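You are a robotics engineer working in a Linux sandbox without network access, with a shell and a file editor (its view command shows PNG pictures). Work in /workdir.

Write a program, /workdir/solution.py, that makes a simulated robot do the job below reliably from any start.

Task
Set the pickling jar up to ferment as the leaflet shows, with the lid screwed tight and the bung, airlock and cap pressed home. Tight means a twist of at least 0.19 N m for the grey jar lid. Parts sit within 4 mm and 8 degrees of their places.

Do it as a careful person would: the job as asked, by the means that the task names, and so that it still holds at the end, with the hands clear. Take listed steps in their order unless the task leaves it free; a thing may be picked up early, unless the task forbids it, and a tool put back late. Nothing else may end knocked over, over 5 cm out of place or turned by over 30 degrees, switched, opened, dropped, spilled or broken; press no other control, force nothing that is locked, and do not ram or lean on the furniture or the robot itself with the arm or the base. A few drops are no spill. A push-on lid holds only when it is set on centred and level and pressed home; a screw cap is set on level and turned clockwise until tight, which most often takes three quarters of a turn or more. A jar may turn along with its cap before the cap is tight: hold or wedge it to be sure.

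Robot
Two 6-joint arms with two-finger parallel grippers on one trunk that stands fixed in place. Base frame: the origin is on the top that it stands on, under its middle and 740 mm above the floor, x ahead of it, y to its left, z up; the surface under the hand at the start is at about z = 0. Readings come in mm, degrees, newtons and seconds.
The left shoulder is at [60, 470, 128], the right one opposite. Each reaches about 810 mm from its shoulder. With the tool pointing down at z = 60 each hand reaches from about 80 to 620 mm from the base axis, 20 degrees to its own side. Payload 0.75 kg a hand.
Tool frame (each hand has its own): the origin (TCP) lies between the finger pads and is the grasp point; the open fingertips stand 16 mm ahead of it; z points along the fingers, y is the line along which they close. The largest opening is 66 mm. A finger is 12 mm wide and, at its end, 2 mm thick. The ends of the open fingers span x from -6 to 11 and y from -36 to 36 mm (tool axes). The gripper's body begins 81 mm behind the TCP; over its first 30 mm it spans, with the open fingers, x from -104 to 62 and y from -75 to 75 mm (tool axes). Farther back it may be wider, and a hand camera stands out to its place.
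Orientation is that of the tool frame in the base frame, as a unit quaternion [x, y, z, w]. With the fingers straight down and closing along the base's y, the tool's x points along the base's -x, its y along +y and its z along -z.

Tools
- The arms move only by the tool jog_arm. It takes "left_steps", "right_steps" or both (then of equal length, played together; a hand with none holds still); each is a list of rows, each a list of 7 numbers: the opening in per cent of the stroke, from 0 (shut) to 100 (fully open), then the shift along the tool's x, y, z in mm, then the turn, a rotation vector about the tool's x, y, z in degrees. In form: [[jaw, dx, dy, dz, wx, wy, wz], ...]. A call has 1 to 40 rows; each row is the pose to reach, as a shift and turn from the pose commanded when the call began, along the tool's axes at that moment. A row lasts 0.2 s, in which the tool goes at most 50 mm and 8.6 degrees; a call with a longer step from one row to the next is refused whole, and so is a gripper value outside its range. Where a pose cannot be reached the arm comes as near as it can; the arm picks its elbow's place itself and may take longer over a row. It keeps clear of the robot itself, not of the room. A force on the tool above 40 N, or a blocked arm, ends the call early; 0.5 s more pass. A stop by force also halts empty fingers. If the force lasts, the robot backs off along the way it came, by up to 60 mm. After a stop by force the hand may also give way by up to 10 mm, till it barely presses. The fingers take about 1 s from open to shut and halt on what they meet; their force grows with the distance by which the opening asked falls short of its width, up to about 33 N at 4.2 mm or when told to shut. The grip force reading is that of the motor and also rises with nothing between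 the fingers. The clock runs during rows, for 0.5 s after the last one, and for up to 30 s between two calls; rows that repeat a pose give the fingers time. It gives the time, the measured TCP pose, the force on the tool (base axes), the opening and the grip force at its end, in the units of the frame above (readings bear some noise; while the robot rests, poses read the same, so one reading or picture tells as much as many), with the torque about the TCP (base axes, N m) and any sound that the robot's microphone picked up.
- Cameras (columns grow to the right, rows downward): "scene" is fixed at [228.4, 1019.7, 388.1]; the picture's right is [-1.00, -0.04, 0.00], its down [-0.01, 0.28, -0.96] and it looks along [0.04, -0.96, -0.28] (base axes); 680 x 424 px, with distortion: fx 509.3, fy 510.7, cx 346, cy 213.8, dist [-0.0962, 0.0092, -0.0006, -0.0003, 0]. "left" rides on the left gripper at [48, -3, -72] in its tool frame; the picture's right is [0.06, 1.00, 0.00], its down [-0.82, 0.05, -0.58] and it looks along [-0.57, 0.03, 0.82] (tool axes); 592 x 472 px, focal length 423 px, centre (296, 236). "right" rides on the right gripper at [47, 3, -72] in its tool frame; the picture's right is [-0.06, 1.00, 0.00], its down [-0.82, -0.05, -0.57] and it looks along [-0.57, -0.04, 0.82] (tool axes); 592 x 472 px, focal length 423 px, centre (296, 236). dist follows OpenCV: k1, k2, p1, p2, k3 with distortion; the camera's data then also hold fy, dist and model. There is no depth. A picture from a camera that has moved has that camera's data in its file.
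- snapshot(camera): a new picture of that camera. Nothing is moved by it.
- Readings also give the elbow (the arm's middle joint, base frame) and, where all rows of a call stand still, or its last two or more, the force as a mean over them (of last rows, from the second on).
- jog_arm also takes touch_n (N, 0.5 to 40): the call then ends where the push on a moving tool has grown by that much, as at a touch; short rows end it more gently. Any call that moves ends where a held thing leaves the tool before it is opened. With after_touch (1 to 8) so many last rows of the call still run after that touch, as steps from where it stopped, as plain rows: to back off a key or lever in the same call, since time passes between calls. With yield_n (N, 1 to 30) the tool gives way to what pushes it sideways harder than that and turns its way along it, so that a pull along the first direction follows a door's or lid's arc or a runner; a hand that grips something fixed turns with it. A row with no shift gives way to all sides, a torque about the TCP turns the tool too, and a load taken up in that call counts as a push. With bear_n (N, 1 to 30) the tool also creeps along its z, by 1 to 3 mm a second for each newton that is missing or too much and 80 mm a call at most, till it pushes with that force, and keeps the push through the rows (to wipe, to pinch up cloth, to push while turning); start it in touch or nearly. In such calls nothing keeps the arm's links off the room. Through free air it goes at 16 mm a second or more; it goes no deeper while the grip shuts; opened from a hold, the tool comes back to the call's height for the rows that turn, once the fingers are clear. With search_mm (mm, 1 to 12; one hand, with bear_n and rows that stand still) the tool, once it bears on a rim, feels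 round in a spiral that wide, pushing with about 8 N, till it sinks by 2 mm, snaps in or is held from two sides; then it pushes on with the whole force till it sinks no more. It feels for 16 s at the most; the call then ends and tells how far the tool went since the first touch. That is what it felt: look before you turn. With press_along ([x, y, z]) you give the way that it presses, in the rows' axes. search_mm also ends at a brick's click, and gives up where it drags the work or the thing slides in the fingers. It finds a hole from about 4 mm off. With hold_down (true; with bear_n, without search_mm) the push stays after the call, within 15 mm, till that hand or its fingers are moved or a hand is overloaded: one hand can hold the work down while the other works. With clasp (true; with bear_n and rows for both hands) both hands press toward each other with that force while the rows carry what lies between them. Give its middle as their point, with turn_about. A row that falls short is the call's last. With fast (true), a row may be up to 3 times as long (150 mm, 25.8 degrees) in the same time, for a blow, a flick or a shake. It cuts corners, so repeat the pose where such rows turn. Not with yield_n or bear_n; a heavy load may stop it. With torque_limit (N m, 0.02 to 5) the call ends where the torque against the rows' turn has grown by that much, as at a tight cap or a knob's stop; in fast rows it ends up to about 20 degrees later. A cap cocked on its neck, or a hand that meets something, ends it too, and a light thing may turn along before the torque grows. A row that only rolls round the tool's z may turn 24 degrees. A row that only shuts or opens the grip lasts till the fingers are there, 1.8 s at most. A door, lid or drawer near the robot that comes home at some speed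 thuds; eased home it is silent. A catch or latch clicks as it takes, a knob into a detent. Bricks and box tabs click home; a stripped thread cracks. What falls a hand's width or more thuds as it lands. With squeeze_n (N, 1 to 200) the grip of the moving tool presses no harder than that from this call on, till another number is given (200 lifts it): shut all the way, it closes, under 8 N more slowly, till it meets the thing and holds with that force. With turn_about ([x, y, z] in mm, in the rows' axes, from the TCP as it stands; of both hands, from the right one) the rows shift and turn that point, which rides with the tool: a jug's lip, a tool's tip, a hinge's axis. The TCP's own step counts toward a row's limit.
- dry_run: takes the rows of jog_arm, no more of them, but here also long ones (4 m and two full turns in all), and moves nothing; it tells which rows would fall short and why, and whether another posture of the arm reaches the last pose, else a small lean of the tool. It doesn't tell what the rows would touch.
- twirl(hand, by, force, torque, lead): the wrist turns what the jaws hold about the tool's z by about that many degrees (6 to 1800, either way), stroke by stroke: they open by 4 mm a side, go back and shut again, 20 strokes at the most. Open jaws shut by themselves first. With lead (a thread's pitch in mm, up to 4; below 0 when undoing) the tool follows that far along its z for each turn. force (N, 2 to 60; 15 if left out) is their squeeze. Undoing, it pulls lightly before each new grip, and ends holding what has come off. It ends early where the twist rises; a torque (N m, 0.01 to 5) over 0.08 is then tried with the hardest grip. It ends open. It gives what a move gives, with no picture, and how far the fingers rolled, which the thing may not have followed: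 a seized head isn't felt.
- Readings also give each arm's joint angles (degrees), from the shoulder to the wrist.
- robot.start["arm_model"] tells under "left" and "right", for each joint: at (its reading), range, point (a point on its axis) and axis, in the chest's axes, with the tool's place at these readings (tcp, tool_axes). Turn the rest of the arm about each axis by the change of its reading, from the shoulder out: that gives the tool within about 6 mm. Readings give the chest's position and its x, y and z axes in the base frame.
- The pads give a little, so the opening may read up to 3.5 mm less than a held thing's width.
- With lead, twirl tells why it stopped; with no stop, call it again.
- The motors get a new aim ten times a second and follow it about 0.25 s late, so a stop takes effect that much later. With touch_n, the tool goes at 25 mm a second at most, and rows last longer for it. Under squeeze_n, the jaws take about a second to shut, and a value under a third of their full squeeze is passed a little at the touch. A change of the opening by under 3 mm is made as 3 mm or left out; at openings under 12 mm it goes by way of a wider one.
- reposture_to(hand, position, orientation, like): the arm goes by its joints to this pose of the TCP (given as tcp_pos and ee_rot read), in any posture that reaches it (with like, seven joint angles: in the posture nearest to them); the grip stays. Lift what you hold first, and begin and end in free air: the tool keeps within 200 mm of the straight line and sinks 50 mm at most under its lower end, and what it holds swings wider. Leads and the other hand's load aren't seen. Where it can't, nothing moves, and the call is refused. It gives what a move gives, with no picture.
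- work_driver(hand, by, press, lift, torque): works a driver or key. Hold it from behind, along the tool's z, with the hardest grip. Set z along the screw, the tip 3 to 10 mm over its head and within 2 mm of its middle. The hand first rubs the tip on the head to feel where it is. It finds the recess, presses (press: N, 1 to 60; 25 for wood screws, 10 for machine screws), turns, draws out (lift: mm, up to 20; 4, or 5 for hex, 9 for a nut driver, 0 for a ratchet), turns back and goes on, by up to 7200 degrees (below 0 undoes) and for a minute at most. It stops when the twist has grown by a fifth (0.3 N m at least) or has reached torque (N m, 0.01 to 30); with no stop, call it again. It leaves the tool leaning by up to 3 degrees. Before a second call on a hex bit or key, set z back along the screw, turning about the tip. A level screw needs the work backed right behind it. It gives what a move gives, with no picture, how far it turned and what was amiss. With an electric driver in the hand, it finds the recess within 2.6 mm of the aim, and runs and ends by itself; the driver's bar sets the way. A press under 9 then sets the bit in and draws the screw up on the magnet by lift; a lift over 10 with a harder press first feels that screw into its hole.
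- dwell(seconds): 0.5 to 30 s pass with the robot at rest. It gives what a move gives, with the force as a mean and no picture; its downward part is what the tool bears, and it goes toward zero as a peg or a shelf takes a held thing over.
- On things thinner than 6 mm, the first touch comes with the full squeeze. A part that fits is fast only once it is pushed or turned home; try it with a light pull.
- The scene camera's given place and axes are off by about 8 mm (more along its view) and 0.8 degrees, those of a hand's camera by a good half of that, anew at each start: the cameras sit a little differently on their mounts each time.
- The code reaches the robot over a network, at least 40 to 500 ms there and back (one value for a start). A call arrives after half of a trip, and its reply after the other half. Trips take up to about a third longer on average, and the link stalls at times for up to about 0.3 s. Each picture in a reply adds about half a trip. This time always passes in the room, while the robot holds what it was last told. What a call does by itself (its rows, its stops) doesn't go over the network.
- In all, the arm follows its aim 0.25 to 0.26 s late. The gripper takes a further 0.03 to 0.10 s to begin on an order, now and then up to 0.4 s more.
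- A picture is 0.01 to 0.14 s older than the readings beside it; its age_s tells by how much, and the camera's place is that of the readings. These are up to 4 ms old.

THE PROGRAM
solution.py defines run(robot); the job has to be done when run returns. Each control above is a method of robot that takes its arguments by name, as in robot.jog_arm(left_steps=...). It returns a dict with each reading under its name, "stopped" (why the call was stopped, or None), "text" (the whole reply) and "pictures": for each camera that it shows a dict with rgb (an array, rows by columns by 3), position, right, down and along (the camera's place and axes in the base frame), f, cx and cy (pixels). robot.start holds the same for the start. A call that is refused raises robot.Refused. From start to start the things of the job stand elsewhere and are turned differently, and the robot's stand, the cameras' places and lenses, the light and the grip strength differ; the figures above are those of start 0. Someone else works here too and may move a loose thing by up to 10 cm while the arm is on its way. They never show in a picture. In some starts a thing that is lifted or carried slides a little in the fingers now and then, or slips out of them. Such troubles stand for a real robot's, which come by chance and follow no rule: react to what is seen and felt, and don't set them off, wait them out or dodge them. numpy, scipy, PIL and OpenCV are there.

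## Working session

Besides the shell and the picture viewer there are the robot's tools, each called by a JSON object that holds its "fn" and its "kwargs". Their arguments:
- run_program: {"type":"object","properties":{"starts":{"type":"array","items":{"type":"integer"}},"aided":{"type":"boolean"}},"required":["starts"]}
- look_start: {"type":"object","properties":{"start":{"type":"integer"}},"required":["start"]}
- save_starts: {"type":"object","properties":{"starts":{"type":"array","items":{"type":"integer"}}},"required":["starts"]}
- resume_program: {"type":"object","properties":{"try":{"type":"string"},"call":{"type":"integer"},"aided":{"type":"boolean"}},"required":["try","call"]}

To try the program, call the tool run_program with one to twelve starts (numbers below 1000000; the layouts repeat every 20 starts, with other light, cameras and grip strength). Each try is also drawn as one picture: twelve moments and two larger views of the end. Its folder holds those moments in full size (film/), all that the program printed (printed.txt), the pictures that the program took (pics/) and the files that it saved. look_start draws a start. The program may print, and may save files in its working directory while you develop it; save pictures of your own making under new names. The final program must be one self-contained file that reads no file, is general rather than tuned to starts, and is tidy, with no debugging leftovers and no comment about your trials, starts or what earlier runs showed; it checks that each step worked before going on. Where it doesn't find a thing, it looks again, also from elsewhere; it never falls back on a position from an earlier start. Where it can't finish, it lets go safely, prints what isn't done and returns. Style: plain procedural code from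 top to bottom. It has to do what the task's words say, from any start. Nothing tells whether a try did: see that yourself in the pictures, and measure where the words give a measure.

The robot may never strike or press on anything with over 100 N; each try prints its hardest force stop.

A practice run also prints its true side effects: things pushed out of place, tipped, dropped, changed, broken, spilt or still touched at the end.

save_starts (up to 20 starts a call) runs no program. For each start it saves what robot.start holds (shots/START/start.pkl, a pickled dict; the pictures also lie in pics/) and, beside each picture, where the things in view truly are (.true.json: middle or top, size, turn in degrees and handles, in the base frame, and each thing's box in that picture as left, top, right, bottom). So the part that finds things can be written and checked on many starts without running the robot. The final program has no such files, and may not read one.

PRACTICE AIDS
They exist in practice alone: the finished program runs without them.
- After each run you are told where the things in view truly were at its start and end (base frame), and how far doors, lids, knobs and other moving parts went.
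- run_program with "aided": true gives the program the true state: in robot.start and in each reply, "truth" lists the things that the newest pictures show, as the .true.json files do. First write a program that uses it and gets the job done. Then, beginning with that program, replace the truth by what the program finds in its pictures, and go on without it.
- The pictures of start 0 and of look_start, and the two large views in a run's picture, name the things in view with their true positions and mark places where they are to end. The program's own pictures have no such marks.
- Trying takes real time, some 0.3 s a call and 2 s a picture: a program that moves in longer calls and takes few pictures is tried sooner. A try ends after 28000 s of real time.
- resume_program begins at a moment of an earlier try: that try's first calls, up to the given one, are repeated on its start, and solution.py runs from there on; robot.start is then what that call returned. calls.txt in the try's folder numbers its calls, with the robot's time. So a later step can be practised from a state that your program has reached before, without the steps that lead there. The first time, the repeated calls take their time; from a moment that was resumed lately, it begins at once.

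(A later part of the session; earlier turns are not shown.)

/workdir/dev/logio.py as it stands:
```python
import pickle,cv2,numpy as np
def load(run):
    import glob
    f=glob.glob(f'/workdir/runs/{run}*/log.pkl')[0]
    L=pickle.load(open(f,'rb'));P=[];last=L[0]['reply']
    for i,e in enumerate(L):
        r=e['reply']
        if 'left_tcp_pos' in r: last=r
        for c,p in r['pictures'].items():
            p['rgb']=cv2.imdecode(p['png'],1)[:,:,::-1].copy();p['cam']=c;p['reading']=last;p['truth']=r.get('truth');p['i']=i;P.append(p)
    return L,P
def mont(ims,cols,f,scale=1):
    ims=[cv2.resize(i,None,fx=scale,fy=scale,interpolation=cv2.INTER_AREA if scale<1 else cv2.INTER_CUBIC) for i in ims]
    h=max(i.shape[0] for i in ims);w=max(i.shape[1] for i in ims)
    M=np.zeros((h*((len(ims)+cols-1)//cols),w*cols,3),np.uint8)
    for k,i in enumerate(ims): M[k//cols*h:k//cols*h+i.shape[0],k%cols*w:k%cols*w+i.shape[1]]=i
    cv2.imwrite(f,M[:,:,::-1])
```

```bash
cd /workdir && cat src/e_motion.py src/f_looking.py
```

```text
# -------------------------------------------------------------------- motion

# The joints are soft: each hangs below its aim by the arm's weight, stops short of it by
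# its friction, and gives way to a load by its stiffness (N m per degree).
FRICTION = np.array([0.18, 0.35, 0.45, 0.18, 0.25, 0.22])
STIFFNESS = np.radians([43, 265, 227, 10.4, 37, 10.4])
FULL_OPENING = 66.0

link = {}       # the robot and its latest reply
sounds = []     # what the microphone has picked up
aim = {}        # hand -> the joint angles that it was last told
jaw = {}        # hand -> the opening that it was last told, in mm
drag = {}       # hand -> each joint's lag beyond the usual, going down and going up


class Trouble(Exception):
    """A step did not go as it should."""


def call(control, **arguments):
    try:
        reply = getattr(link["robot"], control)(**arguments)
    except link["robot"].Refused as refusal:
        raise Trouble(f"the robot refused ({refusal})") from None
    sounds.append(str(reply.get("heard", "")))
    return reply


def heard(sound):
    return any(sound in noise for noise in sounds)


def joints(hand):
    """The arm's joint readings, refined by the finer reading of the TCP's place."""
    reply, mirror = link["reply"], -SIDE[hand]
    q = np.array(reply[hand + "_joint angles"])[[0, 1, 3, 4, 5, 6]] * [mirror, 1, 1, mirror, 1, mirror]
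    fine = nominal_joints(hand, np.array(reply[hand + "_tcp_pos"]), nominal_pose(hand, q)[1])
    return fine if abs(fine - q).max() < 0.5 else q


def opening(hand):
    return link["reply"][hand + "_opening"]


def load(hand):
    """How hard the hand pushes down; friction alone makes up to about 4 N of it."""
    return link["reply"][hand + "_contact_force"][2]


def sag(q):
    upper, fore = np.sin(np.radians(q[1] + ELBOW_BEND)), np.sin(np.radians(q[1] + q[2]))
    return np.array([0, 1.1 * upper + 0.8 * fore, 0.4 * fore, 0, 0, 0])


def friction(q):
    return FRICTION + [0, 0.5 * abs(sag(q)[1]), 0, 0, 0, 0]


def lags(hand, q):
    """How far the aims have to lead the joints, their sag apart, to move them down and up."""
    return np.outer([-1, 1], friction(q)) + drag[hand]


def pull(hand):
    """How far the aims lead the joints now, their sag apart."""
    q = joints(hand)
    return np.clip(aim[hand] + sag(q) - q, -2 * friction(q), 2 * friction(q))


def take_aim(hand):
    """Give the arm a known aim that keeps it where it stands, since rows count from the last aim."""
    q, mirror = joints(hand) - sag(joints(hand)), -SIDE[hand]
    place, frame = nominal_pose(hand, q)
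    like = np.insert(q * [mirror, 1, 1, mirror, 1, mirror], 2, 0)
    aim[hand] = q
    try:
        link["reply"] = call("reposture_to", hand=hand, position=place.tolist(), like=like.tolist(),
                             orientation=Rotation.from_matrix(frame).as_quat().tolist())
    except Trouble:
        pass


def strides(hand, path):
    """How far the tool shifts and turns from each posture of a path to the next."""
    places, frames = nominal_pose(hand, path)
    return size(np.diff(places, axis=0)), size(rotation_vector(np.swapaxes(frames[:-1], 1, 2) @ frames[1:]))


def resample(path, marks, places):
    return np.array([np.interp(marks, places, column) for column in np.transpose(path)]).T


def send(aims, **options):
    """Play rows of joint aims, for one hand or both; tells why the robot stopped, if it did."""
    count, done = max(len(path) for path in aims.values()), 0
    aims = {hand: np.vstack([aim[hand], *path, *[path[-1]] * (count - len(path))]) for hand, path in aims.items()}
    pieces = np.max([np.divide(strides(hand, path), [[45], [8]]) for hand, path in aims.items()], (0, 1)) // 1 + 1
    marks = np.cumsum(np.repeat(1 / pieces, pieces.astype(int)))
    aims = {hand: resample(path, marks, np.arange(count + 1)) for hand, path in aims.items()}
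    while done < len(marks):
        rows, length = {}, 40
        for hand, path in aims.items():
            origin, axes = nominal_pose(hand, aim[hand])
            places, frames = nominal_pose(hand, path[done:done + 40])
            turns = rotation_vector(axes.T @ frames)
            rows[hand] = np.c_[np.full(len(turns), 100 * jaw[hand] / FULL_OPENING), (places - origin) @ axes, turns]
            length = min(length, np.argmax(np.r_[size(turns) > 160, True]))
        link["reply"] = call("jog_arm", **{hand + "_steps": rows[hand][:length].tolist() for hand in rows}, **options)
        stopped, done = link["reply"]["stopped"], done + length
        for hand, path in aims.items():
            aim[hand] = path[done - 1]
            if stopped:
                take_aim(hand)
        if stopped:
            return stopped


def paced(hand, corners, pace):
    """Rows along a joint-space polyline, easing in and out; pace 1 is the travelling speed."""
    fine = np.vstack([corners[0]] + [np.linspace(a, b, 21)[1:] for a, b in zip(corners, corners[1:])])
    shifts, turns = strides(hand, fine)
    effort = np.max([shifts / 32, turns / 6.8, abs(np.diff(fine, axis=0)).max(1) / 8], 0)
    effort = np.r_[0, np.cumsum(effort / pace + 1e-9)]
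    count = int(np.ceil(effort[-1] + 1.5)) if effort[-1] > 0.5 else 1
    steps = np.minimum(np.minimum(np.arange(1, count + 1), np.arange(count, 0, -1)), 2)
    return resample(fine, np.cumsum(steps) / steps.sum() * effort[-1], effort)


def leading(hand, path):
    """Aims that lead each joint along the path by its lag."""
    start = last = joints(hand)
    lead, aims = pull(hand), []
    for q in path:
        down, up = lags(hand, q)
        wanted = np.where(q > last, up, down)
        wanted = np.where((lead / wanted > 1) & (abs(q - start) < 1), lead, wanted)
        moving = abs(q - last) > 0.03
        lead, last = np.where(moving, wanted, np.clip(lead, 1.5 * down, 1.5 * up)), np.where(moving, q, last)
        aims.append(q - sag(q) + lead)
    return np.array(aims)


def follow(paths, pace=1.0):
    """Move one hand or both through free air along joint-space corners."""
    before = {hand: joints(hand) for hand in paths}
    rows = {hand: paced(hand, [before[hand], *corners], pace) for hand, corners in paths.items()}
    stopped = send({hand: leading(hand, path) for hand, path in rows.items()})
    if stopped:
        raise Trouble(f"the move was stopped ({stopped})")
    for hand, path in rows.items():
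        q = joints(hand)
        last = q - np.vstack([before[hand], path])[-min(3, len(path) + 1)]
        for way, moved in enumerate((last < -0.15, last > 0.15)):
            drag[hand][way, moved] += 0.3 * (pull(hand) - lags(hand, q)[way])[moved]
        drag[hand] = np.clip(drag[hand], -0.9 * FRICTION, 0.9 * FRICTION)


def jacobian(hand, q, point):
    """How a point in the tool frame shifts (mm) and how the tool turns for a degree of each joint."""
    points, frames = chain(hand, true_joints(q, errors[hand]))
    tip = points[-1] + frames[-1] @ point
    axes = np.array([frames[j][:, JOINT_AXIS[j]] for j in range(6)])
    return np.vstack([np.radians(np.cross(axes, tip - np.array(points[:6]))).T, axes.T])


def trim(hand, goal, point, tolerance, tries=4):
    """Nudge the joints, the freer ones first, till the point is at its goal.

    tolerance is what may remain across (mm), in height (mm) and in angle.
    """
    scale = np.repeat(tolerance, [2, 1, 3])[:, None] * np.array([[1], [1], [1], [1], [1], [3]])
    for _ in range(tries):
        q = joints(hand)
        slopes = jacobian(hand, q, point) / scale
        miss = slopes @ (goal - q)
        if max(size(miss[:2]), abs(miss[2]), size(miss[3:])) < 1:
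            return
        free = np.ones(6, bool)
        for _ in range(2):
            used = slopes * free
            step = np.linalg.solve(used.T @ used + np.diag(2.5 * friction(q)), used.T @ miss)
            free &= abs(step) > 0.1 * friction(q) + 0.02
        follow({hand: [q + step * free]})


def line(hand, start, goal):
    """Joint-space corners that keep the tool on a straight line."""
    (a, first), (b, second) = tool_pose(hand, start), tool_pose(hand, goal)
    turn = rotation_vector(second @ first.T)
    shares = np.linspace(0, 1, int(size(b - a) / 15) + 2)[1:-1]
    return [joints_for(hand, a + (b - a) * t, rotation(turn * t) @ first) for t in shares] + [goal]


def raised(hand, q, height, inward=0, aside=0):
    """The posture q with the hand lifted to a height, drawn toward the shoulder and swung aside."""
    place, frame = nominal_pose(hand, q)
    place = place + unit((SHOULDER[hand] - place) * [1, 1, 0]) * inward + UP * max(height - place[2], 0)
    lifted = nominal_joints(hand, place, frame, LONGEST_SPAN - 8) + [aside, 0, 0, 0, 0, 0]
    return np.clip(lifted + 360 * np.round((q - lifted) / 360), JOINT_LOW, JOINT_HIGH)


def route(hand, goal):
    """Corners of a short way to the goal that keeps clear of everything."""
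    start, other = joints(hand), joints(OTHER[hand])

    def gaps(q):
        return clearance(hand, q, max(opening(hand), jaw[hand]), held.get(hand), other=other)

    ends = gaps(np.array([start, goal]))
    low = min(nominal_pose(hand, q)[0][2] for q in (start, goal))
    best, best_way = -np.inf, None
    for aside in (0, 12, -12):
        ways = [[goal]] + [[raised(hand, start, low + rise, first, aside), raised(hand, goal, low + rise, second, aside),
                            goal] for first, second in ((0, 0), (0, 70), (70, 0), (70, 70), (150, 150))
                           for rise in range(0, 281, 40)]
        for way in sorted(ways, key=lambda way: len(paced(hand, [start, *way], 1.0))):
            path = paced(hand, [start, *way], 0.5)
            places, gap = nominal_pose(hand, path)[0], gaps(path)
            wanted = np.min(ends[:, None] - 3 + 0.3 * size(places - places[[0, -1], None]), 0)
            spare = np.min(gap - np.minimum(wanted, 28))
            if spare > 0:
                return way
            if spare > best and gap.min() > min(*ends, 5) - 8:
                best, best_way = spare, way
    if best_way is None:
        raise Trouble("there is no clear way")
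    return best_way


def travel(hand, goal):
    if abs(goal - joints(hand)).max() > 1.5:
        follow({hand: route(hand, goal)})


def slide(hand, goal, pace=0.5):
    follow({hand: line(hand, joints(hand), goal)}, pace)


def lift(hand, rise):
    q = joints(hand)
    slide(hand, raised(hand, q, nominal_pose(hand, q)[0][2] + rise))


def set_jaw(hand, width, **options):
    jaw[hand] = float(np.clip(width, 0, FULL_OPENING))
    send({hand: [aim[hand]] * 2}, **options)


def relax(hand):
    """Take all strain out of the arm."""
    easy = joints(hand) - sag(joints(hand))
    send({hand: [(aim[hand] + easy) / 2, easy]})


def lower(hand, posture, heights):
    """Go down through the heights until the hand bears on something; tells whether it does.

    posture gives the joint angles for a height.
    """
    for height in heights:
        path = paced(hand, [joints(hand), *line(hand, joints(hand), posture(height))], 0.13)
        stopped = send({hand: leading(hand, path)}, touch_n=16)
        note('    lower', height, 'miss', tool_pose(hand, joints(hand))[0] - tool_pose(hand, posture(height))[0], 'F', load(hand), stopped)  #DEV
        if stopped or load(hand) > 7:
            return True
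    return False


def bear(hand, path, point, force):
    """Follow a path of postures while a point of the tool pushes down with this force."""
    motion, (down, up) = path[-1] - path[0], lags(hand, path[-1])
    lead = np.where(motion > 0.15, up, np.where(motion < -0.15, down, 0)) - sag(path[-1])
    torques = [jacobian(hand, q, point)[:3].T @ (-force * UP) for q in path[1:]]
    return send({hand: path[1:] + lead + np.degrees(torques) / 1000 / STIFFNESS})


# ------------------------------------------------------------------- looking

# Views that cover the table, for the left hand: x, y, yaw, tilt.  The right hand mirrors them.
SURVEY = [(320, 200, -175, -15), (265, 185, -110, 0), (365, 175, -65, 5), (235, 335, -5, -10), (200, 270, 20, -5),
          (305, 170, 110, -15)]
SECOND_SURVEY = [(250, 330, 150, -10), (340, 330, -20, -15), (330, 160, -10, 12), (340, 150, -120, 5),
                 (190, 190, -60, -12), (230, 170, -150, -15)]
YAWS = np.arange(-180, 180, 15.0)

fitted = []     # names of the parts that are on the jar, from the bottom up


def survey_posture(hand, view):
    x, y, yaw, tilt = view
    return joints_for(hand, np.array([x, y * SIDE[hand], 290.0]), tool_frame(yaw * SIDE[hand], tilt))


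def rest_posture(hand):
    """Out of the other arm's way, with the jar in view."""
    place = np.array([290.0, 430.0 * SIDE[hand], 300.0])
    way = (things["jar"]["at"] if "jar" in things else np.array([300.0, 0.0, 0.0])) - place
    tilt = np.clip(angle_between(way - 130 * UP, -UP) - 28, 0, 25)
    return joints_for(hand, place, tool_frame(bearing(way), tilt))


def make_room(hand):
    """Take the other arm out of this one's way."""
    travel(OTHER[hand], rest_posture(OTHER[hand]))


def best_view(hands, point, distance, yaw, tilt=0):
    """The hand and the posture that show a point, as nearly from this yaw and tilt as is easy."""
    tilts, yaws = np.meshgrid(np.arange(-20, 61, 10.0), YAWS)
    frames, views = tool_frame(yaws.ravel(), tilts.ravel()), []
    for hand in hands:
        eye = mount[hand] + distance * CAMERA_TURN[hand] @ unit(np.array([0, -0.15, 1]))
        q = joints_for(hand, point - frames @ eye, frames)
        cost = strain(hand, q) + (angle_between(heading(yaws), heading(yaw)) / 40).ravel() ** 2
        cost += ((tilts.ravel() - tilt) / 30) ** 2 + np.where(clearance(hand, q, FULL_OPENING) > 18, 0, np.inf)
        views.append((cost.min(), hand, q[cost.argmin()]))
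    cost, hand, q = min(views, key=lambda view: view[0])
    if not np.isfinite(cost):
        raise Trouble("no hand can look there")
    return hand, q


def snapshot(hand):
    return call("snapshot", camera=hand)["pictures"][hand]["rgb"]


def in_view(picture, thing):
    camera = camera_of(picture)
    depth = ((thing["at"] - camera[0]) @ camera[1])[2]
    reach = FOCAL * RADIUS[thing["kind"]] / max(depth, 1)
    return 40 < depth < 900 and np.all(abs(project(camera, thing["at"]) - CENTRE) < CENTRE + 0.5 * reach)


def unobstructed(picture, thing, others):
    """The picture with everything masked that stands in front of the thing."""
    camera, clear = camera_of(picture), picture["clear"].copy()
    way = thing["at"] - camera[0]
    for other in others:
        offset = other["at"] - camera[0]
        if 0 < offset @ unit(way) < size(way) and size(np.cross(offset, unit(way))) < 130:
            clear *= 1 - cv2.dilate(silhouette(other, camera), np.ones((5, 5), np.uint8))
    return clear


def measure_grip(picture):
    """Measure how the held part lies in the hand, where it may have slid or swung."""
    hand, q = picture["hand"], picture["q"]
    part, frame = in_world(hand, q, held[hand]), tool_pose(hand, q)[1]
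    fit = fit_outline(picture, part, (), play=(1.5, 1.5, 1), lean=2)
    for sink, lean in ((0, 0), (4, 0), (8, 0), (-4, 0), (0, 10), (0, -10), (4, 20), (4, -20)):
        if fit["support"] < 0.7:
            guess = dict(part, at=part["at"] - sink * UP, axis=rotation(lean * frame[:, 1]) @ part["axis"])
            tried = fit_outline(picture, guess, (), play=(3, 3, 3), lean=4, reaches=(12, 8, 5, 3, 2, 1.5))
            fit = tried if tried["support"] > fit["support"] + 0.05 else fit
    if fit["support"] > 0.6:
        # The camera judges distance badly, most of all of the squeezed bung, and parts mostly slide downward.
        part = in_tool(hand, q, fit)
        moved = part["at"] + part["lever"] * part["axis"] - part["pinch"]
        doubt = unit(part["pinch"] - mount[hand]) * (2.5 if part["kind"] == "bung" else 1.0)
        likely = np.eye(3) + 9 * np.outer(frame[2], frame[2])
        accepted = likely @ np.linalg.solve(likely + np.outer(doubt, doubt), moved)
        held[hand] = dict(part, at=part["at"] + accepted - moved)
    return fit  #DEV


def in_front(thing):
    """All that may hide a thing; the airlock does not hide the float inside it."""
    see_through = ("block", "airlock") if thing["kind"] == "float" else ("block",)
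    carried = [in_world(hand, joints(hand), part) for hand, part in held.items()]
    return [other for other in things.values() if other is not thing and other["kind"] not in see_through] + carried


def take_look(hand):
    """Take a picture and bring all that it shows up to date; it lists the things that were seen."""
    picture = new_picture(hand, joints(hand), opening(hand), snapshot(hand))
    picture["seen"] = {}
    if hand in held:
        measure_grip(picture)
    for name, thing in things.items():
        if name == "block" or not in_view(picture, thing):
            continue
        if name not in fitted:
            fit = examine(picture, thing, 12, in_front(thing))
        elif size(thing["at"] - camera_of(picture)[0]) < 330:
            fit = dict(fit_outline(picture, thing, in_front(thing), play=(2, 2, 4)), score=0.6)
            if name == fitted[-1] and fit["support"] < 0.6:
                wide = fit_outline(picture, thing, in_front(thing), play=(4, 4, 4), reaches=(14, 9, 5, 3, 2, 1.5))
                fit = dict(wide, score=0.6) if wide["support"] > 0.7 else fit
        else:
            continue
        picture.setdefault("fits", {})[name] = fit  #DEV
        if fit["shown"] > 0.25 and fit["support"] > 0.55 and fit["score"] + fit["support"] > 1.1:
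            picture["seen"][name] = fit
            record(picture, fit, thing)
    adjust()
    return picture


def look(hand, expected=()):
    """Look, and once more when the arm has come to rest if none of the expected things shows."""
    picture = take_look(hand)
    if expected and not set(expected) & set(picture["seen"]):
        link["reply"] = call("dwell", seconds=0.7)
        picture = take_look(hand)
    return picture


def look_from(hand, q, expected=()):
    make_room(hand)
    jaw[hand] = FULL_OPENING
    travel(hand, q)
    return look(hand, expected)


def survey():
    """Look over the table with both hands, and find the parts."""
    shots = [(hand, joints(hand), link["reply"]["pictures"][hand]["rgb"]) for hand in HANDS]
    for hand in HANDS:
        take_aim(hand)
    for views in (SURVEY, SECOND_SURVEY):
        for view in views:
            follow({hand: [survey_posture(hand, view)] for hand in HANDS})
            shots += [(hand, joints(hand), snapshot(hand)) for hand in HANDS]
        for hand in HANDS:
            measure_mount(hand, [rgb for own, _, rgb in shots if own == hand], opening(hand))
        map_table([new_picture(hand, q, opening(hand), rgb) for hand, q, rgb in shots])
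        if all(name in things for names in NAMES.values() for name in names if name != "block"):
            break
    follow({hand: [rest_posture(hand)] for hand in HANDS})


def spot_part(picture, name):
    """Put a part on the map if the picture shows it on the table."""
    kind = KIND[name]
    for fit in search(picture, kind, fallen=True):
        twins = [things[twin] for twin in NAMES[kind] if twin in things and twin != name]
        if all(size(fit["at"] - twin["at"]) > 30 for twin in twins):
            things[name] = settle_on_table(fit)
            record(picture, fit, things[name])
            adjust()
            return True
    return False


def outward(point):
    """The yaw in which the nearer arm reaches out to a point."""
    return bearing(point - SHOULDER["left" if point[1] > 0 else "right"])


def find_again(name, near):
    """Search for a part: around a point first, then all over the table.  Tells whether it was found."""
    near = near * [1, 1, 0]
    views = [best_view(HANDS, near, 400, outward(near) + turn, -10) for turn in (0, 100, -100)]
    views += [(hand, survey_posture(hand, view)) for hand in HANDS for view in SURVEY + SECOND_SURVEY]
    for hand, q in views:
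        try:
            if spot_part(look_from(hand, q), name):
                note('found', name, things[name]['at'], things[name]['axis'])  #DEV
                return True
        except Trouble as trouble:
            print(f"{name}: a view is left out, as {trouble}")
    return False


def study_lying(name):
    """Look at a lying part from above, where both its ends show, to tell them apart."""
    thing = things[name]
    yaw = min(bearing(thing["axis"]) + np.array([-90, 90]), key=lambda y: -heading(y) @ heading(outward(thing["at"])))
    picture = look_from(*best_view(HANDS, thing["at"], 190, yaw, -20), [name])
    guesses = [dict(thing, at=thing["at"] + shift * thing["axis"], axis=way * thing["axis"])
               for way, shift in ((1, 0), (-1, 0), (-1, TALL[name] / 4))]
    fits = [examine(picture, guess, 25, in_front(thing)) for guess in guesses]
    note('   lying', [(round(f['score'], 2), round(float(f['support']), 2), round(f['shown'], 1)) for f in fits])  #DEV
    fit = max(fits, key=merit)
    if not convincing(fit):
        raise Trouble(f"the {name} is not where it was")
    things[name] = settle_on_table(fit)
    record(picture, fit, things[name])
```

```bash
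cd /workdir && cat src/g_planning.py src/h_handling.py src/z_dev.py
```

```text
# ------------------------------------------------------------------ planning

# Each kind's grips: their heights above the part's base, their depth in the fingers, their width.
# Only the airlock can go on the jar by its second grip; the others serve to right a fallen part.
GRIP = {"plate": ([20], 10, 12.8), "weight": ([10], 10, 47.6), "lid": ([37], 7, 43.8), "collar": ([10.5], 10, 57.4),
        "bung": ([20.5, 15], 10, 29.7), "airlock": ([52, 33], 8, 36), "float": ([30, 17], 10.5, 21.8),
        "cap": ([10.5, 7], 10, 43.6)}
TILTS = np.arange(-135, 136, 5.0)
STAND_OFF = 65
DETOUR = 3.5    # what it costs to set a part down on its way

setbacks = []   # hands and postures with which the present step has failed


def lying(thing):
    return abs(thing["axis"][2]) < 0.5


def base_of(thing):
    return thing["at"] - thing["axis"] * TALL[thing["kind"]] / 2


def grip_pose(thing, height, depth, yaw, tilt):
    """The tool's pose for a grip; yaw and tilt count from the part's own axis."""
    axis = thing["axis"]
    frame = spin(2, bearing(axis) * lying(thing)) @ spin(1, angle_between(UP, axis)) @ tool_frame(yaw, tilt)
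    return base_of(thing) + np.multiply.outer(height, axis) - depth * frame[..., 2], frame


def grip_costs(hand, thing, grip, skip, rise=None):
    """What each height and tilt (rows) and each yaw (columns) costs at a thing, and the postures.

    The hand comes along its fingers, or, with rise, from that far straight above.
    """
    heights, depth, width = grip
    height, tilt, yaw = (g.reshape(-1, len(YAWS)) for g in np.meshgrid(heights, TILTS, YAWS, indexing="ij"))
    place, frame = grip_pose(thing, height, depth, yaw, tilt)
    away = -STAND_OFF * frame[..., 2] if rise is None else rise * UP
    near, far = joints_for(hand, place, frame), joints_for(hand, place + away, frame)
    width = min(width + (11 if rise is None else 5), FULL_OPENING)
    lowest = place[..., 2] + 16 * frame[..., 2, 2] - 5 * abs(frame[..., 2, 0]) - (width / 2 + 2) * abs(frame[..., 2, 1])
    slant, airlock = angle_between(frame[..., 2], -UP), thing["kind"] == "airlock"
    allowed = slant < (91 if airlock and not lying(thing) else 56)
    allowed &= (height == heights[0]) | airlock | (rise is None)
    cost = strain(hand, near) + 0.5 * strain(hand, far) + 20 * frame[..., 2, 1] ** 2 + (height != heights[0])
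    cost += abs(abs(tilt) - 60) / 60 if airlock else slant ** 2 / 800
    cost += sum(3 * (abs(near - q).max(-1) < 35) for own, q in setbacks if own == hand)
    usable = np.isfinite(cost) & allowed & (lowest > 1) & (abs(near - far).max(-1) < 45)
    if usable.any():
        gap = np.minimum(*(clearance(hand, q[usable], width, skip=skip) for q in (near, far)))
        room = 16 if rise is None else np.clip(gap.max(), 4, 16)
        cost[usable] += np.where(gap > -5, 4 * np.maximum(1 - gap / room, 0) ** 2, np.inf)
    return np.where(usable, cost, np.inf), near


def best_grip(kind, starts, ends):
    """The cheapest hand, grip and yaws, given each hand's costs where the part is and where it goes."""
    heights, tilts = (g.ravel() for g in np.meshgrid(GRIP[kind][0], TILTS, indexing="ij"))
    plans = []
    for hand in HANDS:
        (first, pick), (second, put) = starts[hand], ends[hand]
        roll = abs(pick[:, :, None, 5] - put[:, None, :, 5]) + abs(pick[:, :, None, 5] - joints(hand)[5]) / 2
        total = first[:, :, None] + second[:, None, :] + roll / 400
        k, i, j = np.unravel_index(total.argmin(), total.shape)
        plans.append({"hand": hand, "height": heights[k], "tilt": tilts[k], "pick": YAWS[i], "put": YAWS[j],
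                      "cost": total[k, i, j]})
    return min(plans, key=lambda plan: plan["cost"])


def free_spots(thing, skip=()):
    """Places on the table where a part could be set down: upright or, unless it is so now, lying."""
    kind = thing["kind"]
    grid = np.array([[x, y, 0.0] for x in range(140, 501, 40) for y in range(-320, 321, 40)])
    room = room_gap(grid + 10 * UP, skip) - max(RADIUS[kind], TALL[kind] / 2)
    spots = []
    for i in np.argsort(-np.minimum(room, 70) + abs(grid[:, 1]) / 20):
        if room[i] > 25 and all(size(grid[i] - spot) > 75 for spot in spots):
            spots.append(grid[i])
    poses = [(axis, height) for axis, height in resting_poses(kind, thing["axis"][2] < 0.5, 45) if axis[2] > -0.5]
    return [new_thing(kind, spot + height * UP, axis) for spot in spots[:16] for axis, height in poses]


def plan_move(name, goal, rise):
    """How to take a part to its goal: directly, or first to a spot from where that goes better."""
    thing = things[name]
    kind = thing["kind"]
    starts = {hand: grip_costs(hand, thing, GRIP[kind], [name]) for hand in HANDS}
    ends = {hand: grip_costs(hand, goal, GRIP[kind], [name] + fitted[-1:], rise) for hand in HANDS}
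    best = dict(best_grip(kind, starts, ends), spot=None)
    spots = free_spots(thing, [name]) if best["cost"] > DETOUR + 1 else []
    tables = [{hand: grip_costs(hand, spot, GRIP[kind], [name]) for hand in HANDS} for spot in spots]
    ease = np.array([np.ravel([table[hand][0].min(1) for hand in HANDS]) for table in tables + [ends]])
    hops = np.min(ease[:-1, None] + ease, -1)
    onward = np.minimum(hops[:, -1], np.min(DETOUR + 0.7 * hops[:, :-1] + hops[:, -1], 1, initial=np.inf))
    for spot, table, rest in zip(spots, tables, onward):
        first = best_grip(kind, starts, table)
        if DETOUR + 0.7 * first["cost"] + rest < best["cost"]:
            best = dict(first, spot=spot, cost=DETOUR + 0.7 * first["cost"] + rest)
    if not np.isfinite(best["cost"]):
        raise Trouble(f"no hand can take the {name} to its place")
    return best


def plan_touch(name, grip):
    """The hand, yaw and tilt with which a part on the jar is best reached from above."""
    costs = np.array([grip_costs(hand, things[name], grip, [name], 40)[0] for hand in HANDS]) + TILTS[:, None] ** 2 / 250
    for k, hand in enumerate(HANDS):
        costs[k] += angle_between(heading(YAWS), -tool_pose(hand, joints(hand))[1][:, 0]) / 400
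    k, i, j = np.unravel_index(costs.argmin(), costs.shape)
    if not np.isfinite(costs.min()):
        raise Trouble(f"no hand can reach the {name}")
    return HANDS[k], YAWS[j], TILTS[i]


def plan_strokes():
    """The hand and the tilt that turn the lid best, with the first and the last yaw of a stroke."""
    (height,), depth, _ = GRIP["lid"]
    yaws, plans = np.arange(360, -360, -4.0), []
    for hand in HANDS:
        for tilt in np.arange(-45, 46, 5.0):
            q = joints_for(hand, *grip_pose(things["lid"], height, depth, yaws, tilt))
            cost = strain(hand, q) + np.where(clearance(hand, q, FULL_OPENING, skip=["lid"]) > 3, 0, np.inf)
            ends = np.flatnonzero(np.r_[True, (cost[1:] > 3) | (abs(np.diff(q, axis=0)).max(1) > 20), True])
            k = np.argmax(np.diff(ends))
            first, last = ends[k] + 1, ends[k + 1] - 1
            if last - first > 8:
                price = cost[first:last].mean() + abs(tilt) / 4 + 100 / (last - first)
                plans.append((price, hand, tilt, yaws[first], yaws[last]))
    if not plans:
        raise Trouble("no hand can turn the lid")
    return min(plans)[1:]


# ------------------------------------------------------------------ handling

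def holds(hand):
    """Whether the fingers stand as wide as the part that they should hold."""
    return -7 < opening(hand) - GRIP[held[hand]["kind"]][2] < 4


def check_grip(hand):
    if not holds(hand):
        raise Trouble("the part is not in the fingers")


def confirm(hand, name):
    """Look at a part on the table from close by; it has to be where the map has it."""
    thing = things[name]
    before, picture = thing["at"], look(hand, [name])
    fit = picture["seen"].get(name)
    if fit is None or size(np.cross(fit["at"] - before, unit(before - camera_of(picture)[0]))) > 9:
        raise Trouble(f"the {name} is not where it was")
    if lying(thing):
        thing["axis"] = unit(fit["axis"] * [1, 1, 0])


def pick_up(name, plan):
    hand, kind = plan["hand"], KIND[name]
    _, depth, width = GRIP[kind]

    def posture(back):
        return joints_for(hand, *grip_pose(things[name], plan["height"], depth + back, plan["pick"], plan["tilt"]))

    make_room(hand)
    jaw[hand] = FULL_OPENING
    travel(hand, posture(STAND_OFF))
    confirm(hand, name)
    widths = np.minimum(width + np.array([30, 20, 11]), FULL_OPENING)
    jaw[hand] = float(max(widths, key=lambda w: min(clearance(hand, posture(0), w, skip=[name]), 10)))
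    slide(hand, posture(26), 0.6)
    confirm(hand, name)
    slide(hand, posture(0), 0.3)
    trim(hand, posture(0), np.array([0, 0, depth]), (1.0, 1.0, 1.0))
    set_jaw(hand, 0, squeeze_n=14 if kind == "bung" else 200)
    part = in_tool(hand, joints(hand), things.pop(name))
    at, axis, lever = part["at"] * [1, 0, 1], unit(part["axis"] * [1, 0, 1]), plan["height"] - TALL[kind] / 2
    held[hand] = dict(part, name=name, at=at, axis=axis, lever=lever, pinch=at + lever * axis)
    note('gripped', name, opening(hand), part['at'], part['axis'])  #DEV
    check_grip(hand)
    lift(hand, 45)
    check_grip(hand)


def holding_posture(hand, base, axis, frame):
    """The posture, near the given tool frame, that puts the held part's base and axis there."""
    part = held[hand]
    frame = swing(frame @ part["axis"], axis) @ frame
    return joints_for(hand, base - frame @ base_of(part), frame)


def let_go(hand):
    """Open the fingers and take them up and away; tells where the part was left."""
    if load(hand) > 5:
        relax(hand)
    part = in_world(hand, joints(hand), held.pop(hand))
    set_jaw(hand, GRIP[part["kind"]][2] + {"weight": 9, "float": 5}.get(part["kind"], 18))
    lift(hand, 70)
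    jaw[hand] = FULL_OPENING
    return part


def set_down(hand, spot, frame):
    """Leave the held part at a spot on the table."""
    def posture(height):
        return holding_posture(hand, base_of(spot) + height * UP, spot["axis"], frame)

    travel(hand, posture(35))
    check_grip(hand)
    look(hand)
    lower(hand, posture, (3, 0, -2))
    part = let_go(hand)
    things[part["name"]] = new_thing(spot["kind"], [*part["at"][:2], spot["at"][2]], spot["axis"])


def put_aside(hand):
    """Set the held part down at the nearest easy spot."""
    part, q, options = held[hand], joints(hand), []
    for spot in free_spots(part):
        for yaw in YAWS:
            frame = spin(2, yaw) @ tool_pose(hand, q)[1]
            if angle_between(frame @ part["axis"], spot["axis"]) < 60:
                goal = holding_posture(hand, base_of(spot), spot["axis"], frame)
                cost = strain(hand, goal) + size(goal - q) / 100 - 3 * tool_pose(hand, goal)[1][2, 2] ** 9
                options.append((cost, goal, spot, frame))
    for cost, goal, spot, frame in sorted(options, key=lambda option: option[0]):
        if np.isfinite(cost) and clearance(hand, goal, FULL_OPENING) > 5:
            return set_down(hand, spot, frame)
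    raise Trouble(f"there is no room to set the {part['name']} down")




# ---- development only
import pickle, copy, time, traceback
np.set_printoptions(precision=1, suppress=True, linewidth=200)
DEV = {'log': [], 'lines': [], 'truth': {}, 'looks': [], 'n': 0, 't0': time.time()}


class Tap:
    def __init__(s, robot):
        s.robot, s.start, s.Refused = robot, robot.start, robot.Refused
        s.add('start', {}, robot.start)

    def add(s, n, k, r):
        e = {a: b for a, b in r.items() if a not in ('pictures', 'text')}
        e['png'] = {c: cv2.imencode('.png', p['rgb'][:, :, ::-1])[1] for c, p in r.get('pictures', {}).items()}
        DEV['log'].append(dict(call=n, args=k, reply=e))
        if r.get('heard') or r.get('stopped'):
            note('   >>', n, r.get('heard'), str(r.get('stopped'))[:110])
        for t in r.get('truth') or []:
            key = t['name'].split()[-1]
            DEV['truth'].setdefault(key, []).append((len(DEV['log']), t))

    def __getattr__(s, n):
        def f(**k):
            DEV['n'] += 1
            r = getattr(s.robot, n)(**k)
            s.add(n, k, r)
            return r
        return f


def note(*a):
    DEV['lines'].append(f"[{DEV['n']} {link['reply']['clock']:.0f}] " + ' '.join(str(np.round(x, 2)) if isinstance(x, float) else str(x) for x in a))


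def state(hand, what):
    r = link['reply']
    part = in_world(hand, joints(hand), held[hand])
    entry = base_of(on_jar(part['name'], STEPS[part['name']][2]))
    note('  ', what, 'base', base_of(part) - entry, 'tilt', np.degrees(part['axis'][:2]), 'F', r.get(hand + '_mean force', r[hand + '_contact_force']), 'Mz', r[hand + '_ft_torque'][2], 'open', opening(hand))


def latest(kind):
    rows = DEV['truth'].get(kind)
    if not rows:
        return []
    return [t for n, t in rows if n == rows[-1][0]]


def report(name):
    jar = latest('jar')
    if not jar:
        note('placed', name, things[name]['at'])
    else:
        c = np.array(jar[0]['centre']) * [1, 1, 0]
        ts = [t for t in latest(things[name]['kind']) if size((np.array(t['centre']) - c)[:2]) < 60]
        note('placed', name, 'mine', things[name]['at'] - things['jar']['at'] * [1, 1, 0], 'true', [((np.array(t['centre']) - c).tolist(), t.get('tilt'), t.get('yaw')) for t in ts], 'jar', jar[0]['centre'], jar[0]['yaw'])


plain_look, plain_run, plain_grip = take_look, run, measure_grip


def measure_grip(picture):
    picture['part'] = plain_grip(picture)


def take_look(hand):
    before = copy.deepcopy((dict(things), dict(held), dict(errors), dict(mount), list(fitted)))
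    p = plain_look(hand)
    DEV['looks'].append(dict(n=DEV['n'], i=len(DEV['log']) - 1, hand=hand, q=p['q'], opening=opening(hand), before=before, fits=p.get('fits', {}), part=p.get('part'), other=joints(OTHER[hand])))
    text = ' '.join(f"{n[:6]}:{f['support']:.2f}/{f['shown']:.1f}{np.round(f['at'] - before[0][n]['at'], 1)}" for n, f in p.get('fits', {}).items() if f['shown'] > 0 and (n in fitted[-2:] or n == 'jar' or size(f['at'] - camera_of(p)[0]) < 190) and n in before[0])
    if hand in held:
        text += f" part {p['part']['support']:.2f} {held[hand]['at']} {np.degrees(held[hand]['axis'][:2])}"
        ts = [t for t in latest(held[hand]['kind']) if t['centre'][2] > 60]
        if ts and latest('jar'):
            w = in_world(hand, p['q'], held[hand])
            text += f" mine {w['at'] - things['jar']['at'] * [1, 1, 0]} true {np.array(max(ts, key=lambda t: t['centre'][2])['centre']) - np.array(latest('jar')[0]['centre']) * [1, 1, 0]} tilt {ts[0].get('tilt')}"
    note('   look', hand[0], text)
    return p


def run(robot):
    try:
        plain_run(Tap(robot))
    except Exception:
        DEV['lines'].append(traceback.format_exc()[-900:])
        print(DEV['lines'][-1][-300:])
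    finally:
        open('notes.txt', 'w').write('\n'.join(DEV['lines']) + '\n')
        pickle.dump(dict(log=DEV['log'], looks=DEV['looks'], sightings=sightings, errors=errors, mount=mount, things=things, leaflet=leaflet, lag=drag), open('dev.pkl', 'wb'))
        print(f"{time.time() - DEV['t0']:.0f}s real, cpu {time.process_time():.0f}")
```

```bash
cd /workdir && for s in 62 63; do echo == $s; grep -n "placed collar" runs/015_start$s/notes.txt; awk '/placed collar/{f=1} f' runs/015_start$s/notes.txt | cut -c1-260 | head -42; done
```

```text
== 62
118:[184 296] placed collar mine [ -1.9   1.1 138.1] true [([-1.0, 1.0, 138.0], 0, 99.0)] jar [309.0, 3.0, 63.0] 104.0
[184 296] placed collar mine [ -1.9   1.1 138.1] true [([-1.0, 1.0, 138.0], 0, 99.0)] jar [309.0, 3.0, 63.0] 104.0
[184 296] plan bung right 20.5 10.0 45.0 60.0 0.85 None
[187 305]    look r bung:0.99/1.0[0.9 0.8 0.3]
[189 306]    look r bung:0.99/1.0[-0.2  0.2 -0. ]
[194 314] gripped bung 24.0 [ 2.5  1.3 19.9] [-0.2  0.  -1. ]
[195 315] TROUBLE the part is not in the fingers
[198 319]    look r jar:1.00/0.5[-1.3 -1.2  7.8]
[198 319] found bung [ 315.8 -144.8   12. ] [-0. -0. -1.]
[198 319] plan bung right 15.0 -130.0 -150.0 -180.0 17.89 (array([ 380. , -240. ,   14.8]), array([ 0.7, -0.7,  0. ]))
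[200 331]    look r jar:0.17/0.3[-35.4  61.5   1.5] lid:0.83/0.4[-0.6  0.4  2.4] bung:0.99/1.0[ 0.3 -2.4  0.9]
[202 333]    look r lid:0.95/0.1[-2.   3.9  3. ] bung:0.87/1.0[ 0.9 -0.6  0.1]
[208 342] gripped bung 24.9 [-2.4 -0.6 10.2] [ 0.8 -0.   0.6]
[209 343] TROUBLE the part is not in the fingers
[212 349]    look r jar:1.00/0.7[-1.3  0.1  2.1]
[212 349] found bung [ 331.9 -138.4   14.8] [-0.9 -0.4 -0. ]
[214 353]    look r jar:1.00/1.0[-0.5  1.1  2.4] bung:0.92/1.0[0.8 1.1 0.8]
[214 353]    lying [(0.96, 0.92, np.float64(1.0)), (0.61, 0.62, np.float64(1.0)), (0.61, 0.66, np.float64(1.0))]
[214 353] plan bung right 20.5 55.0 0.0 120.0 10.23 None
[216 363]    look r lid:0.70/0.8[ 1.4 -0.5 -1.1] collar:0.95/0.6[ 2.  -0.3 -1. ]
[218 366]    look r lid:0.85/0.8[ 0.9 -0.4  0.4] collar:0.92/0.6[1.  0.1 0.5]
[220 372]    look r bung:0.82/1.0[ 0.3 -0.5 -0.1]
[222 374]    look r bung:0.67/1.0[-1.7 -0.7  3.1]
[224 379] gripped bung 22.0 [ 5.7  0.9 14.1] [-0.8  0.  -0.6]
[224 379] TROUBLE the part is not in the fingers
[228 387]    look r jar:1.00/0.7[-0.5  0.1  2.1]
[228 387] found bung [ 332.1 -137.1   14.8] [-0.9 -0.4 -0. ]
[230 391]    look r jar:1.00/1.0[-0.   1.   1.9] bung:0.92/1.0[0.9 0.6 1. ]
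[230 391]    lying [(0.97, 0.96, np.float64(1.0)), (0.62, 0.54, np.float64(1.0)), (0.61, 0.65, np.float64(1.0))]
[230 391] plan bung right 20.5 -55.0 -180.0 -45.0 9.89 None
[232 403]    look r lid:0.89/0.9[ 1.7 -0.3  0.2] collar:0.88/0.6[ 0.6 -0.3  1.5]
[234 408]    look r lid:0.81/1.0[ 1.1 -0.4 -1.6] collar:0.92/0.6[0.9 0.1 1.4]
[236 414]    look r jar:1.00/0.3[ 0.6  1.9 -1.2] bung:0.82/1.0[-0.2 -0.4 -1.4]
[238 415]    look r bung:0.84/1.0[ 0.4  0.4 -0.3]
[240 420] gripped bung 23.1 [-5.  -0.4 13.6] [ 0.8 -0.  -0.6]
[241 422] TROUBLE the part is not in the fingers
[244 426]    look r jar:1.00/0.7[-0.9 -1.6  5.8]
[244 426] found bung [ 295.9 -132.1   12. ] [-0. -0. -1.]
[244 426] plan bung right 15.0 -135.0 0.0 -180.0 18.54 (array([ 260. , -240. ,   14.8]), array([-0.7,  0.7,  0. ]))
[246 438]    look r bung:1.00/1.0[-0.6  1.2 -0.1]
[248 440]    look r bung:0.98/1.0[-0.2  0.3 -0.2]
[254 450] gripped bung 24.4 [-1.4 -4.   9.9] [ 0.7 -0.   0.7]
[255 451] TROUBLE the part is not in the fingers
== 63
120:[191 308] placed collar mine [  0.6  -0.6 138.2] true [([-1.0, 1.0, 138.0], 0, -131.0)] jar [141.0, -4.0, 63.0] -82.0
[191 308] placed collar mine [  0.6  -0.6 138.2] true [([-1.0, 1.0, 138.0], 0, -131.0)] jar [141.0, -4.0, 63.0] -82.0
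[191 308] plan bung left 20.5 0.0 165.0 150.0 0.09 None
[193 311]    look l jar:1.00/0.5[ 2.8 -1.6  4.8] bung:0.91/1.0[ 0.3 -0.4  1.3]
[195 313]    look l jar:1.00/0.4[-0.9 -1.3  1.1] bung:0.95/1.0[ 0.2 -0.2  0.5]
[198 319] gripped bung 22.6 [ 1.7  0.7 17.7] [-0. -0. -1.]
[198 319] TROUBLE the part is not in the fingers
[201 326]    look l jar:1.00/1.0[ 1.  -0.4  4.2] lid:0.97/0.2[ 4.2  9.8 13.6]
[201 326] found bung [281.5  76.2  12. ] [0. 0. 1.]
[201 326] plan bung left 20.5 0.0 -60.0 -75.0 0.05 None
[203 329]    look l bung:0.89/1.0[-0.4  0.1 -0.1]
[205 331]    look l bung:0.93/1.0[ 0.2 -0.5  0.1]
[211 340] gripped bung 22.2 [-0.6 -0.9 17.2] [ 0.  0. -1.]
[211 340] TROUBLE the part is not in the fingers
[215 346]    look l jar:1.00/1.0[1.3 0.2 4.3] lid:0.93/0.1[ 4.3  9.3 12.7]
[215 346] found bung [282.2  77.   12. ] [0. 0. 1.]
[215 346] plan bung left 20.5 0.0 -15.0 -30.0 0.11 None
[217 349]    look l bung:0.94/1.0[-0.5 -0.2  0.6]
[219 351]    look l bung:0.95/1.0[ 0.1 -0.5 -0.7]
[225 360] gripped bung 22.9 [-1.6  0.  18.3] [ 0.  0. -1.]
[226 361] TROUBLE the part is not in the fingers
[229 365]    look l jar:1.00/1.0[1.3 0.4 4.5] lid:0.86/0.1[ 4.3  9.  12.3]
[229 365] found bung [284.8  77.   12. ] [0. 0. 1.]
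[229 365] plan bung left 20.5 0.0 -105.0 -120.0 0.12 None
[231 369]    look l jar:1.00/0.4[-1.  -1.3 -1.2] bung:0.86/1.0[-1.   0.1  0.7]
[233 371]    look l bung:0.90/1.0[ 0.6 -0.4  0.6]
[236 377] gripped bung 22.6 [-1.1  1.3 16.3] [ 0. -0. -1.]
[236 377] TROUBLE the part is not in the fingers
[239 381]    look l jar:1.00/1.0[1.1 0.8 4.9] lid:0.92/0.1[ 4.6  9.3 11.9]
[239 381] found bung [286.1  72.4  12. ] [-0. -0. -1.]
[239 381] plan bung left 15.0 -130.0 165.0 -180.0 17.8 (array([140. , 240. ,  14.8]), array([1., 0., 0.]))
[241 393]    look l jar:0.14/1.0[-14.3  -4.4  -0.4] cap:0.98/0.5[ 1.3 -0.1  0. ] lid:0.80/0.9[-0.3 -0.9 -0.4] collar:1.00/0.1[-5.  -3.3  1.3] bung:0.57/1.0[-2.5  4.3  0.3]
[243 394]    look l jar:0.96/1.0[-4.7 -1.6 -0.5] cap:0.98/0.5[0.5 0.2 0.2] lid:0.79/0.9[-0.8  0.2  0.2] collar:0.86/0.1[-7.8 -2.7  2.5] bung:0.53/1.0[-3.5  4.8  0.2]
[243 394] TROUBLE the bung is not where it was
[245 400]    look l jar:1.00/1.0[1.2 1.  5.4] lid:0.90/0.2[ 4.3  8.2 12.4]
[245 400] found bung [283.1  77.   12. ] [0. 0. 1.]
[245 400] plan bung left 20.5 0.0 30.0 15.0 0.16 None
[247 404]    look l bung:0.96/1.0[-0.2  0.3  0.6]
[249 406]    look l cap:1.00/0.4[ 1.  -0.8 -1.4] bung:0.98/1.0[ 0.  -0.6  0.3]
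[252 412] gripped bung 22.6 [ 0.6 -0.7 17.7] [-0.  0. -1.]
[252 412] TROUBLE the part is not in the fingers
[255 418]    look l jar:1.00/1.0[1.4 0.5 4.4] lid:0.84/0.1[ 4.3  8.3 11.8]
[255 418] found bung [282.8  77.9  12. ] [0. 0. 1.]
```

```bash
cd /workdir && cat dev/show.py dev/tr.py dev/pics.py dev/lib.py
```

```text
exec(open('/workdir/dev/lib.py').read())
run=sys.argv[1];D=pickle.load(open(f'/workdir/runs/{run}/dev.pkl','rb'))
ims=[]
for n in map(int,sys.argv[2:]):
    k=min(D['looks'],key=lambda k:abs(k['n']-n));h=k['hand']
    for a,b in zip((things,held,errors,mount),k['before']): a.clear();a.update(b)
    rgb=cv2.imdecode(D['log'][k['i']]['reply']['png'][h],1)[:,:,::-1]
    p=new_picture(h,k['q'],k['opening'],np.ascontiguousarray(rgb))
    ths=[f for f in k['fits'].values() if f['shown']>0]+([k['part']] if k['part'] else [])
    im=draw(p,ths,1,ths);cv2.putText(im,str(k['n']),(5,20),0,.7,(255,255,0),2);ims.append(im)
    print(k['n'],{n:(round(f['score'],2),round(f['shown'],2),round(float(f['support']),2)) for n,f in k['fits'].items()})
while len(ims)%3 and len(ims)>3: ims.append(0*ims[0])
cv2.imwrite('/workdir/tmp/show.png',np.vstack([np.hstack(ims[i:i+3]) for i in range(0,len(ims),3)])[:,:,::-1])
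import pickle,sys
D=pickle.load(open(f'/workdir/runs/{sys.argv[1]}/dev.pkl','rb'))
lo,hi=int(sys.argv[2]),int(sys.argv[3])
last=None
for i,e in enumerate(D['log']):
    if lo<=i<=hi and e['reply'].get('png'):
        row=[(t['name'].split()[-1],t['centre'],t['yaw'],t['tilt'],t['foot_top_z']) for t in e['reply'].get('truth') or [] if t['name'].split()[-1] in sys.argv[4:]]
        if row!=last: print(i,e['call'],row)
        last=row
import pickle,sys,cv2,numpy as np
D=pickle.load(open(f'/workdir/runs/{sys.argv[1]}/dev.pkl','rb'))
print(D['mount'])
cam,lo,hi=sys.argv[2],int(sys.argv[3]),int(sys.argv[4])
ims=[]
for i,e in enumerate(D['log']):
    if lo<=i<=hi and cam in e['reply'].get('png',{}):
        im=cv2.resize(cv2.imdecode(e['reply']['png'][cam],1),(395,315),interpolation=cv2.INTER_AREA);cv2.putText(im,str(i),(5,20),0,.6,(0,255,255),2);ims.append(im)
while len(ims)%4: ims.append(0*ims[0])
cv2.imwrite('/workdir/tmp/show.png',np.vstack([np.hstack(ims[i:i+4]) for i in range(0,len(ims),4)]))
import sys,glob,json,pickle,time,os
sys.path.insert(0,'/workdir/dev')
from logio import load,mont
for f in sorted(glob.glob('/workdir/src/[a-y]_*.py')): exec(compile(open(f).read(),f,'exec'),globals())
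np.set_printoptions(precision=2,suppress=True,linewidth=200)
def readq(r,h):
    q=np.array(r[h+'_joint angles'])[[0,1,3,4,5,6]]*[-SIDE[h],1,1,-SIDE[h],1,-SIDE[h]]
    return nominal_joints(h,np.array(r[h+'_tcp_pos']),nominal_pose(h,q)[1])
def reset():
    for h in HANDS: errors[h]=np.zeros(len(ERROR_SPREAD));mount[h]=CAMERA_PLACE[h].copy()
    things.clear();sightings.clear();leaflet.clear()
def truth_of(start):
    out={}
    for f in glob.glob(f'/workdir/shots/{start%20}/pics/*.true.json'):
        d=json.load(open(f));d=d if isinstance(d,list) else d.get('things',d)
        for t in d: out[t['name'].split()[-1],tuple(np.round(t['centre'][:2]))]=t
    return list(out.values())
def draw(pic,ths,sc=1,others=()):
    im=cv2.resize(pic['image'].astype(np.uint8),None,fx=sc,fy=sc,interpolation=cv2.INTER_CUBIC);cam=camera_of(pic)
    for c in cv2.findContours(pic['clear'].astype(np.uint8),cv2.RETR_LIST,cv2.CHAIN_APPROX_SIMPLE)[0]: cv2.polylines(im,[(c*sc).astype(np.int32)],True,(90,90,200))
    for t in ths:
        if t['kind']=='block' or ((t['at']-cam[0])@cam[1])[2]<20: continue
        o,_=outline(t,cam[0]);X=t['at']+o;X=X[~hidden(X,cam[0],[t,*others])]
        for u in project(cam,X): cv2.circle(im,tuple(int(z) for z in np.round((u+.5)*sc-.5)),0 if sc<1.5 else 1,(0,255,255),-1)
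    return im
def note(*a): pass
def fake_reply(Q):
    r={}
    for h,q in Q.items():
        m=-SIDE[h];r[h+'_joint angles']=np.insert(q*[m,1,1,m,1,m],2,0);r[h+'_tcp_pos']=nominal_pose(h,q)[0];r[h+'_opening']=66
    return r
def restore(run,n):
    D=pickle.load(open(f'/workdir/runs/{run}/dev.pkl','rb'))
    k=min(D['looks'],key=lambda k:abs(k['n']-n))
    for a,b in zip((things,held,errors,mount),k['before']): a.clear();a.update(b)
    fitted[:]=k['before'][4];leaflet.update(D['leaflet'])
    link['reply']=[e['reply'] for e in D['log'][:n+1] if 'clock' in e['reply']][-1]
    for h in HANDS: jaw[h]=66
    return D,k
```

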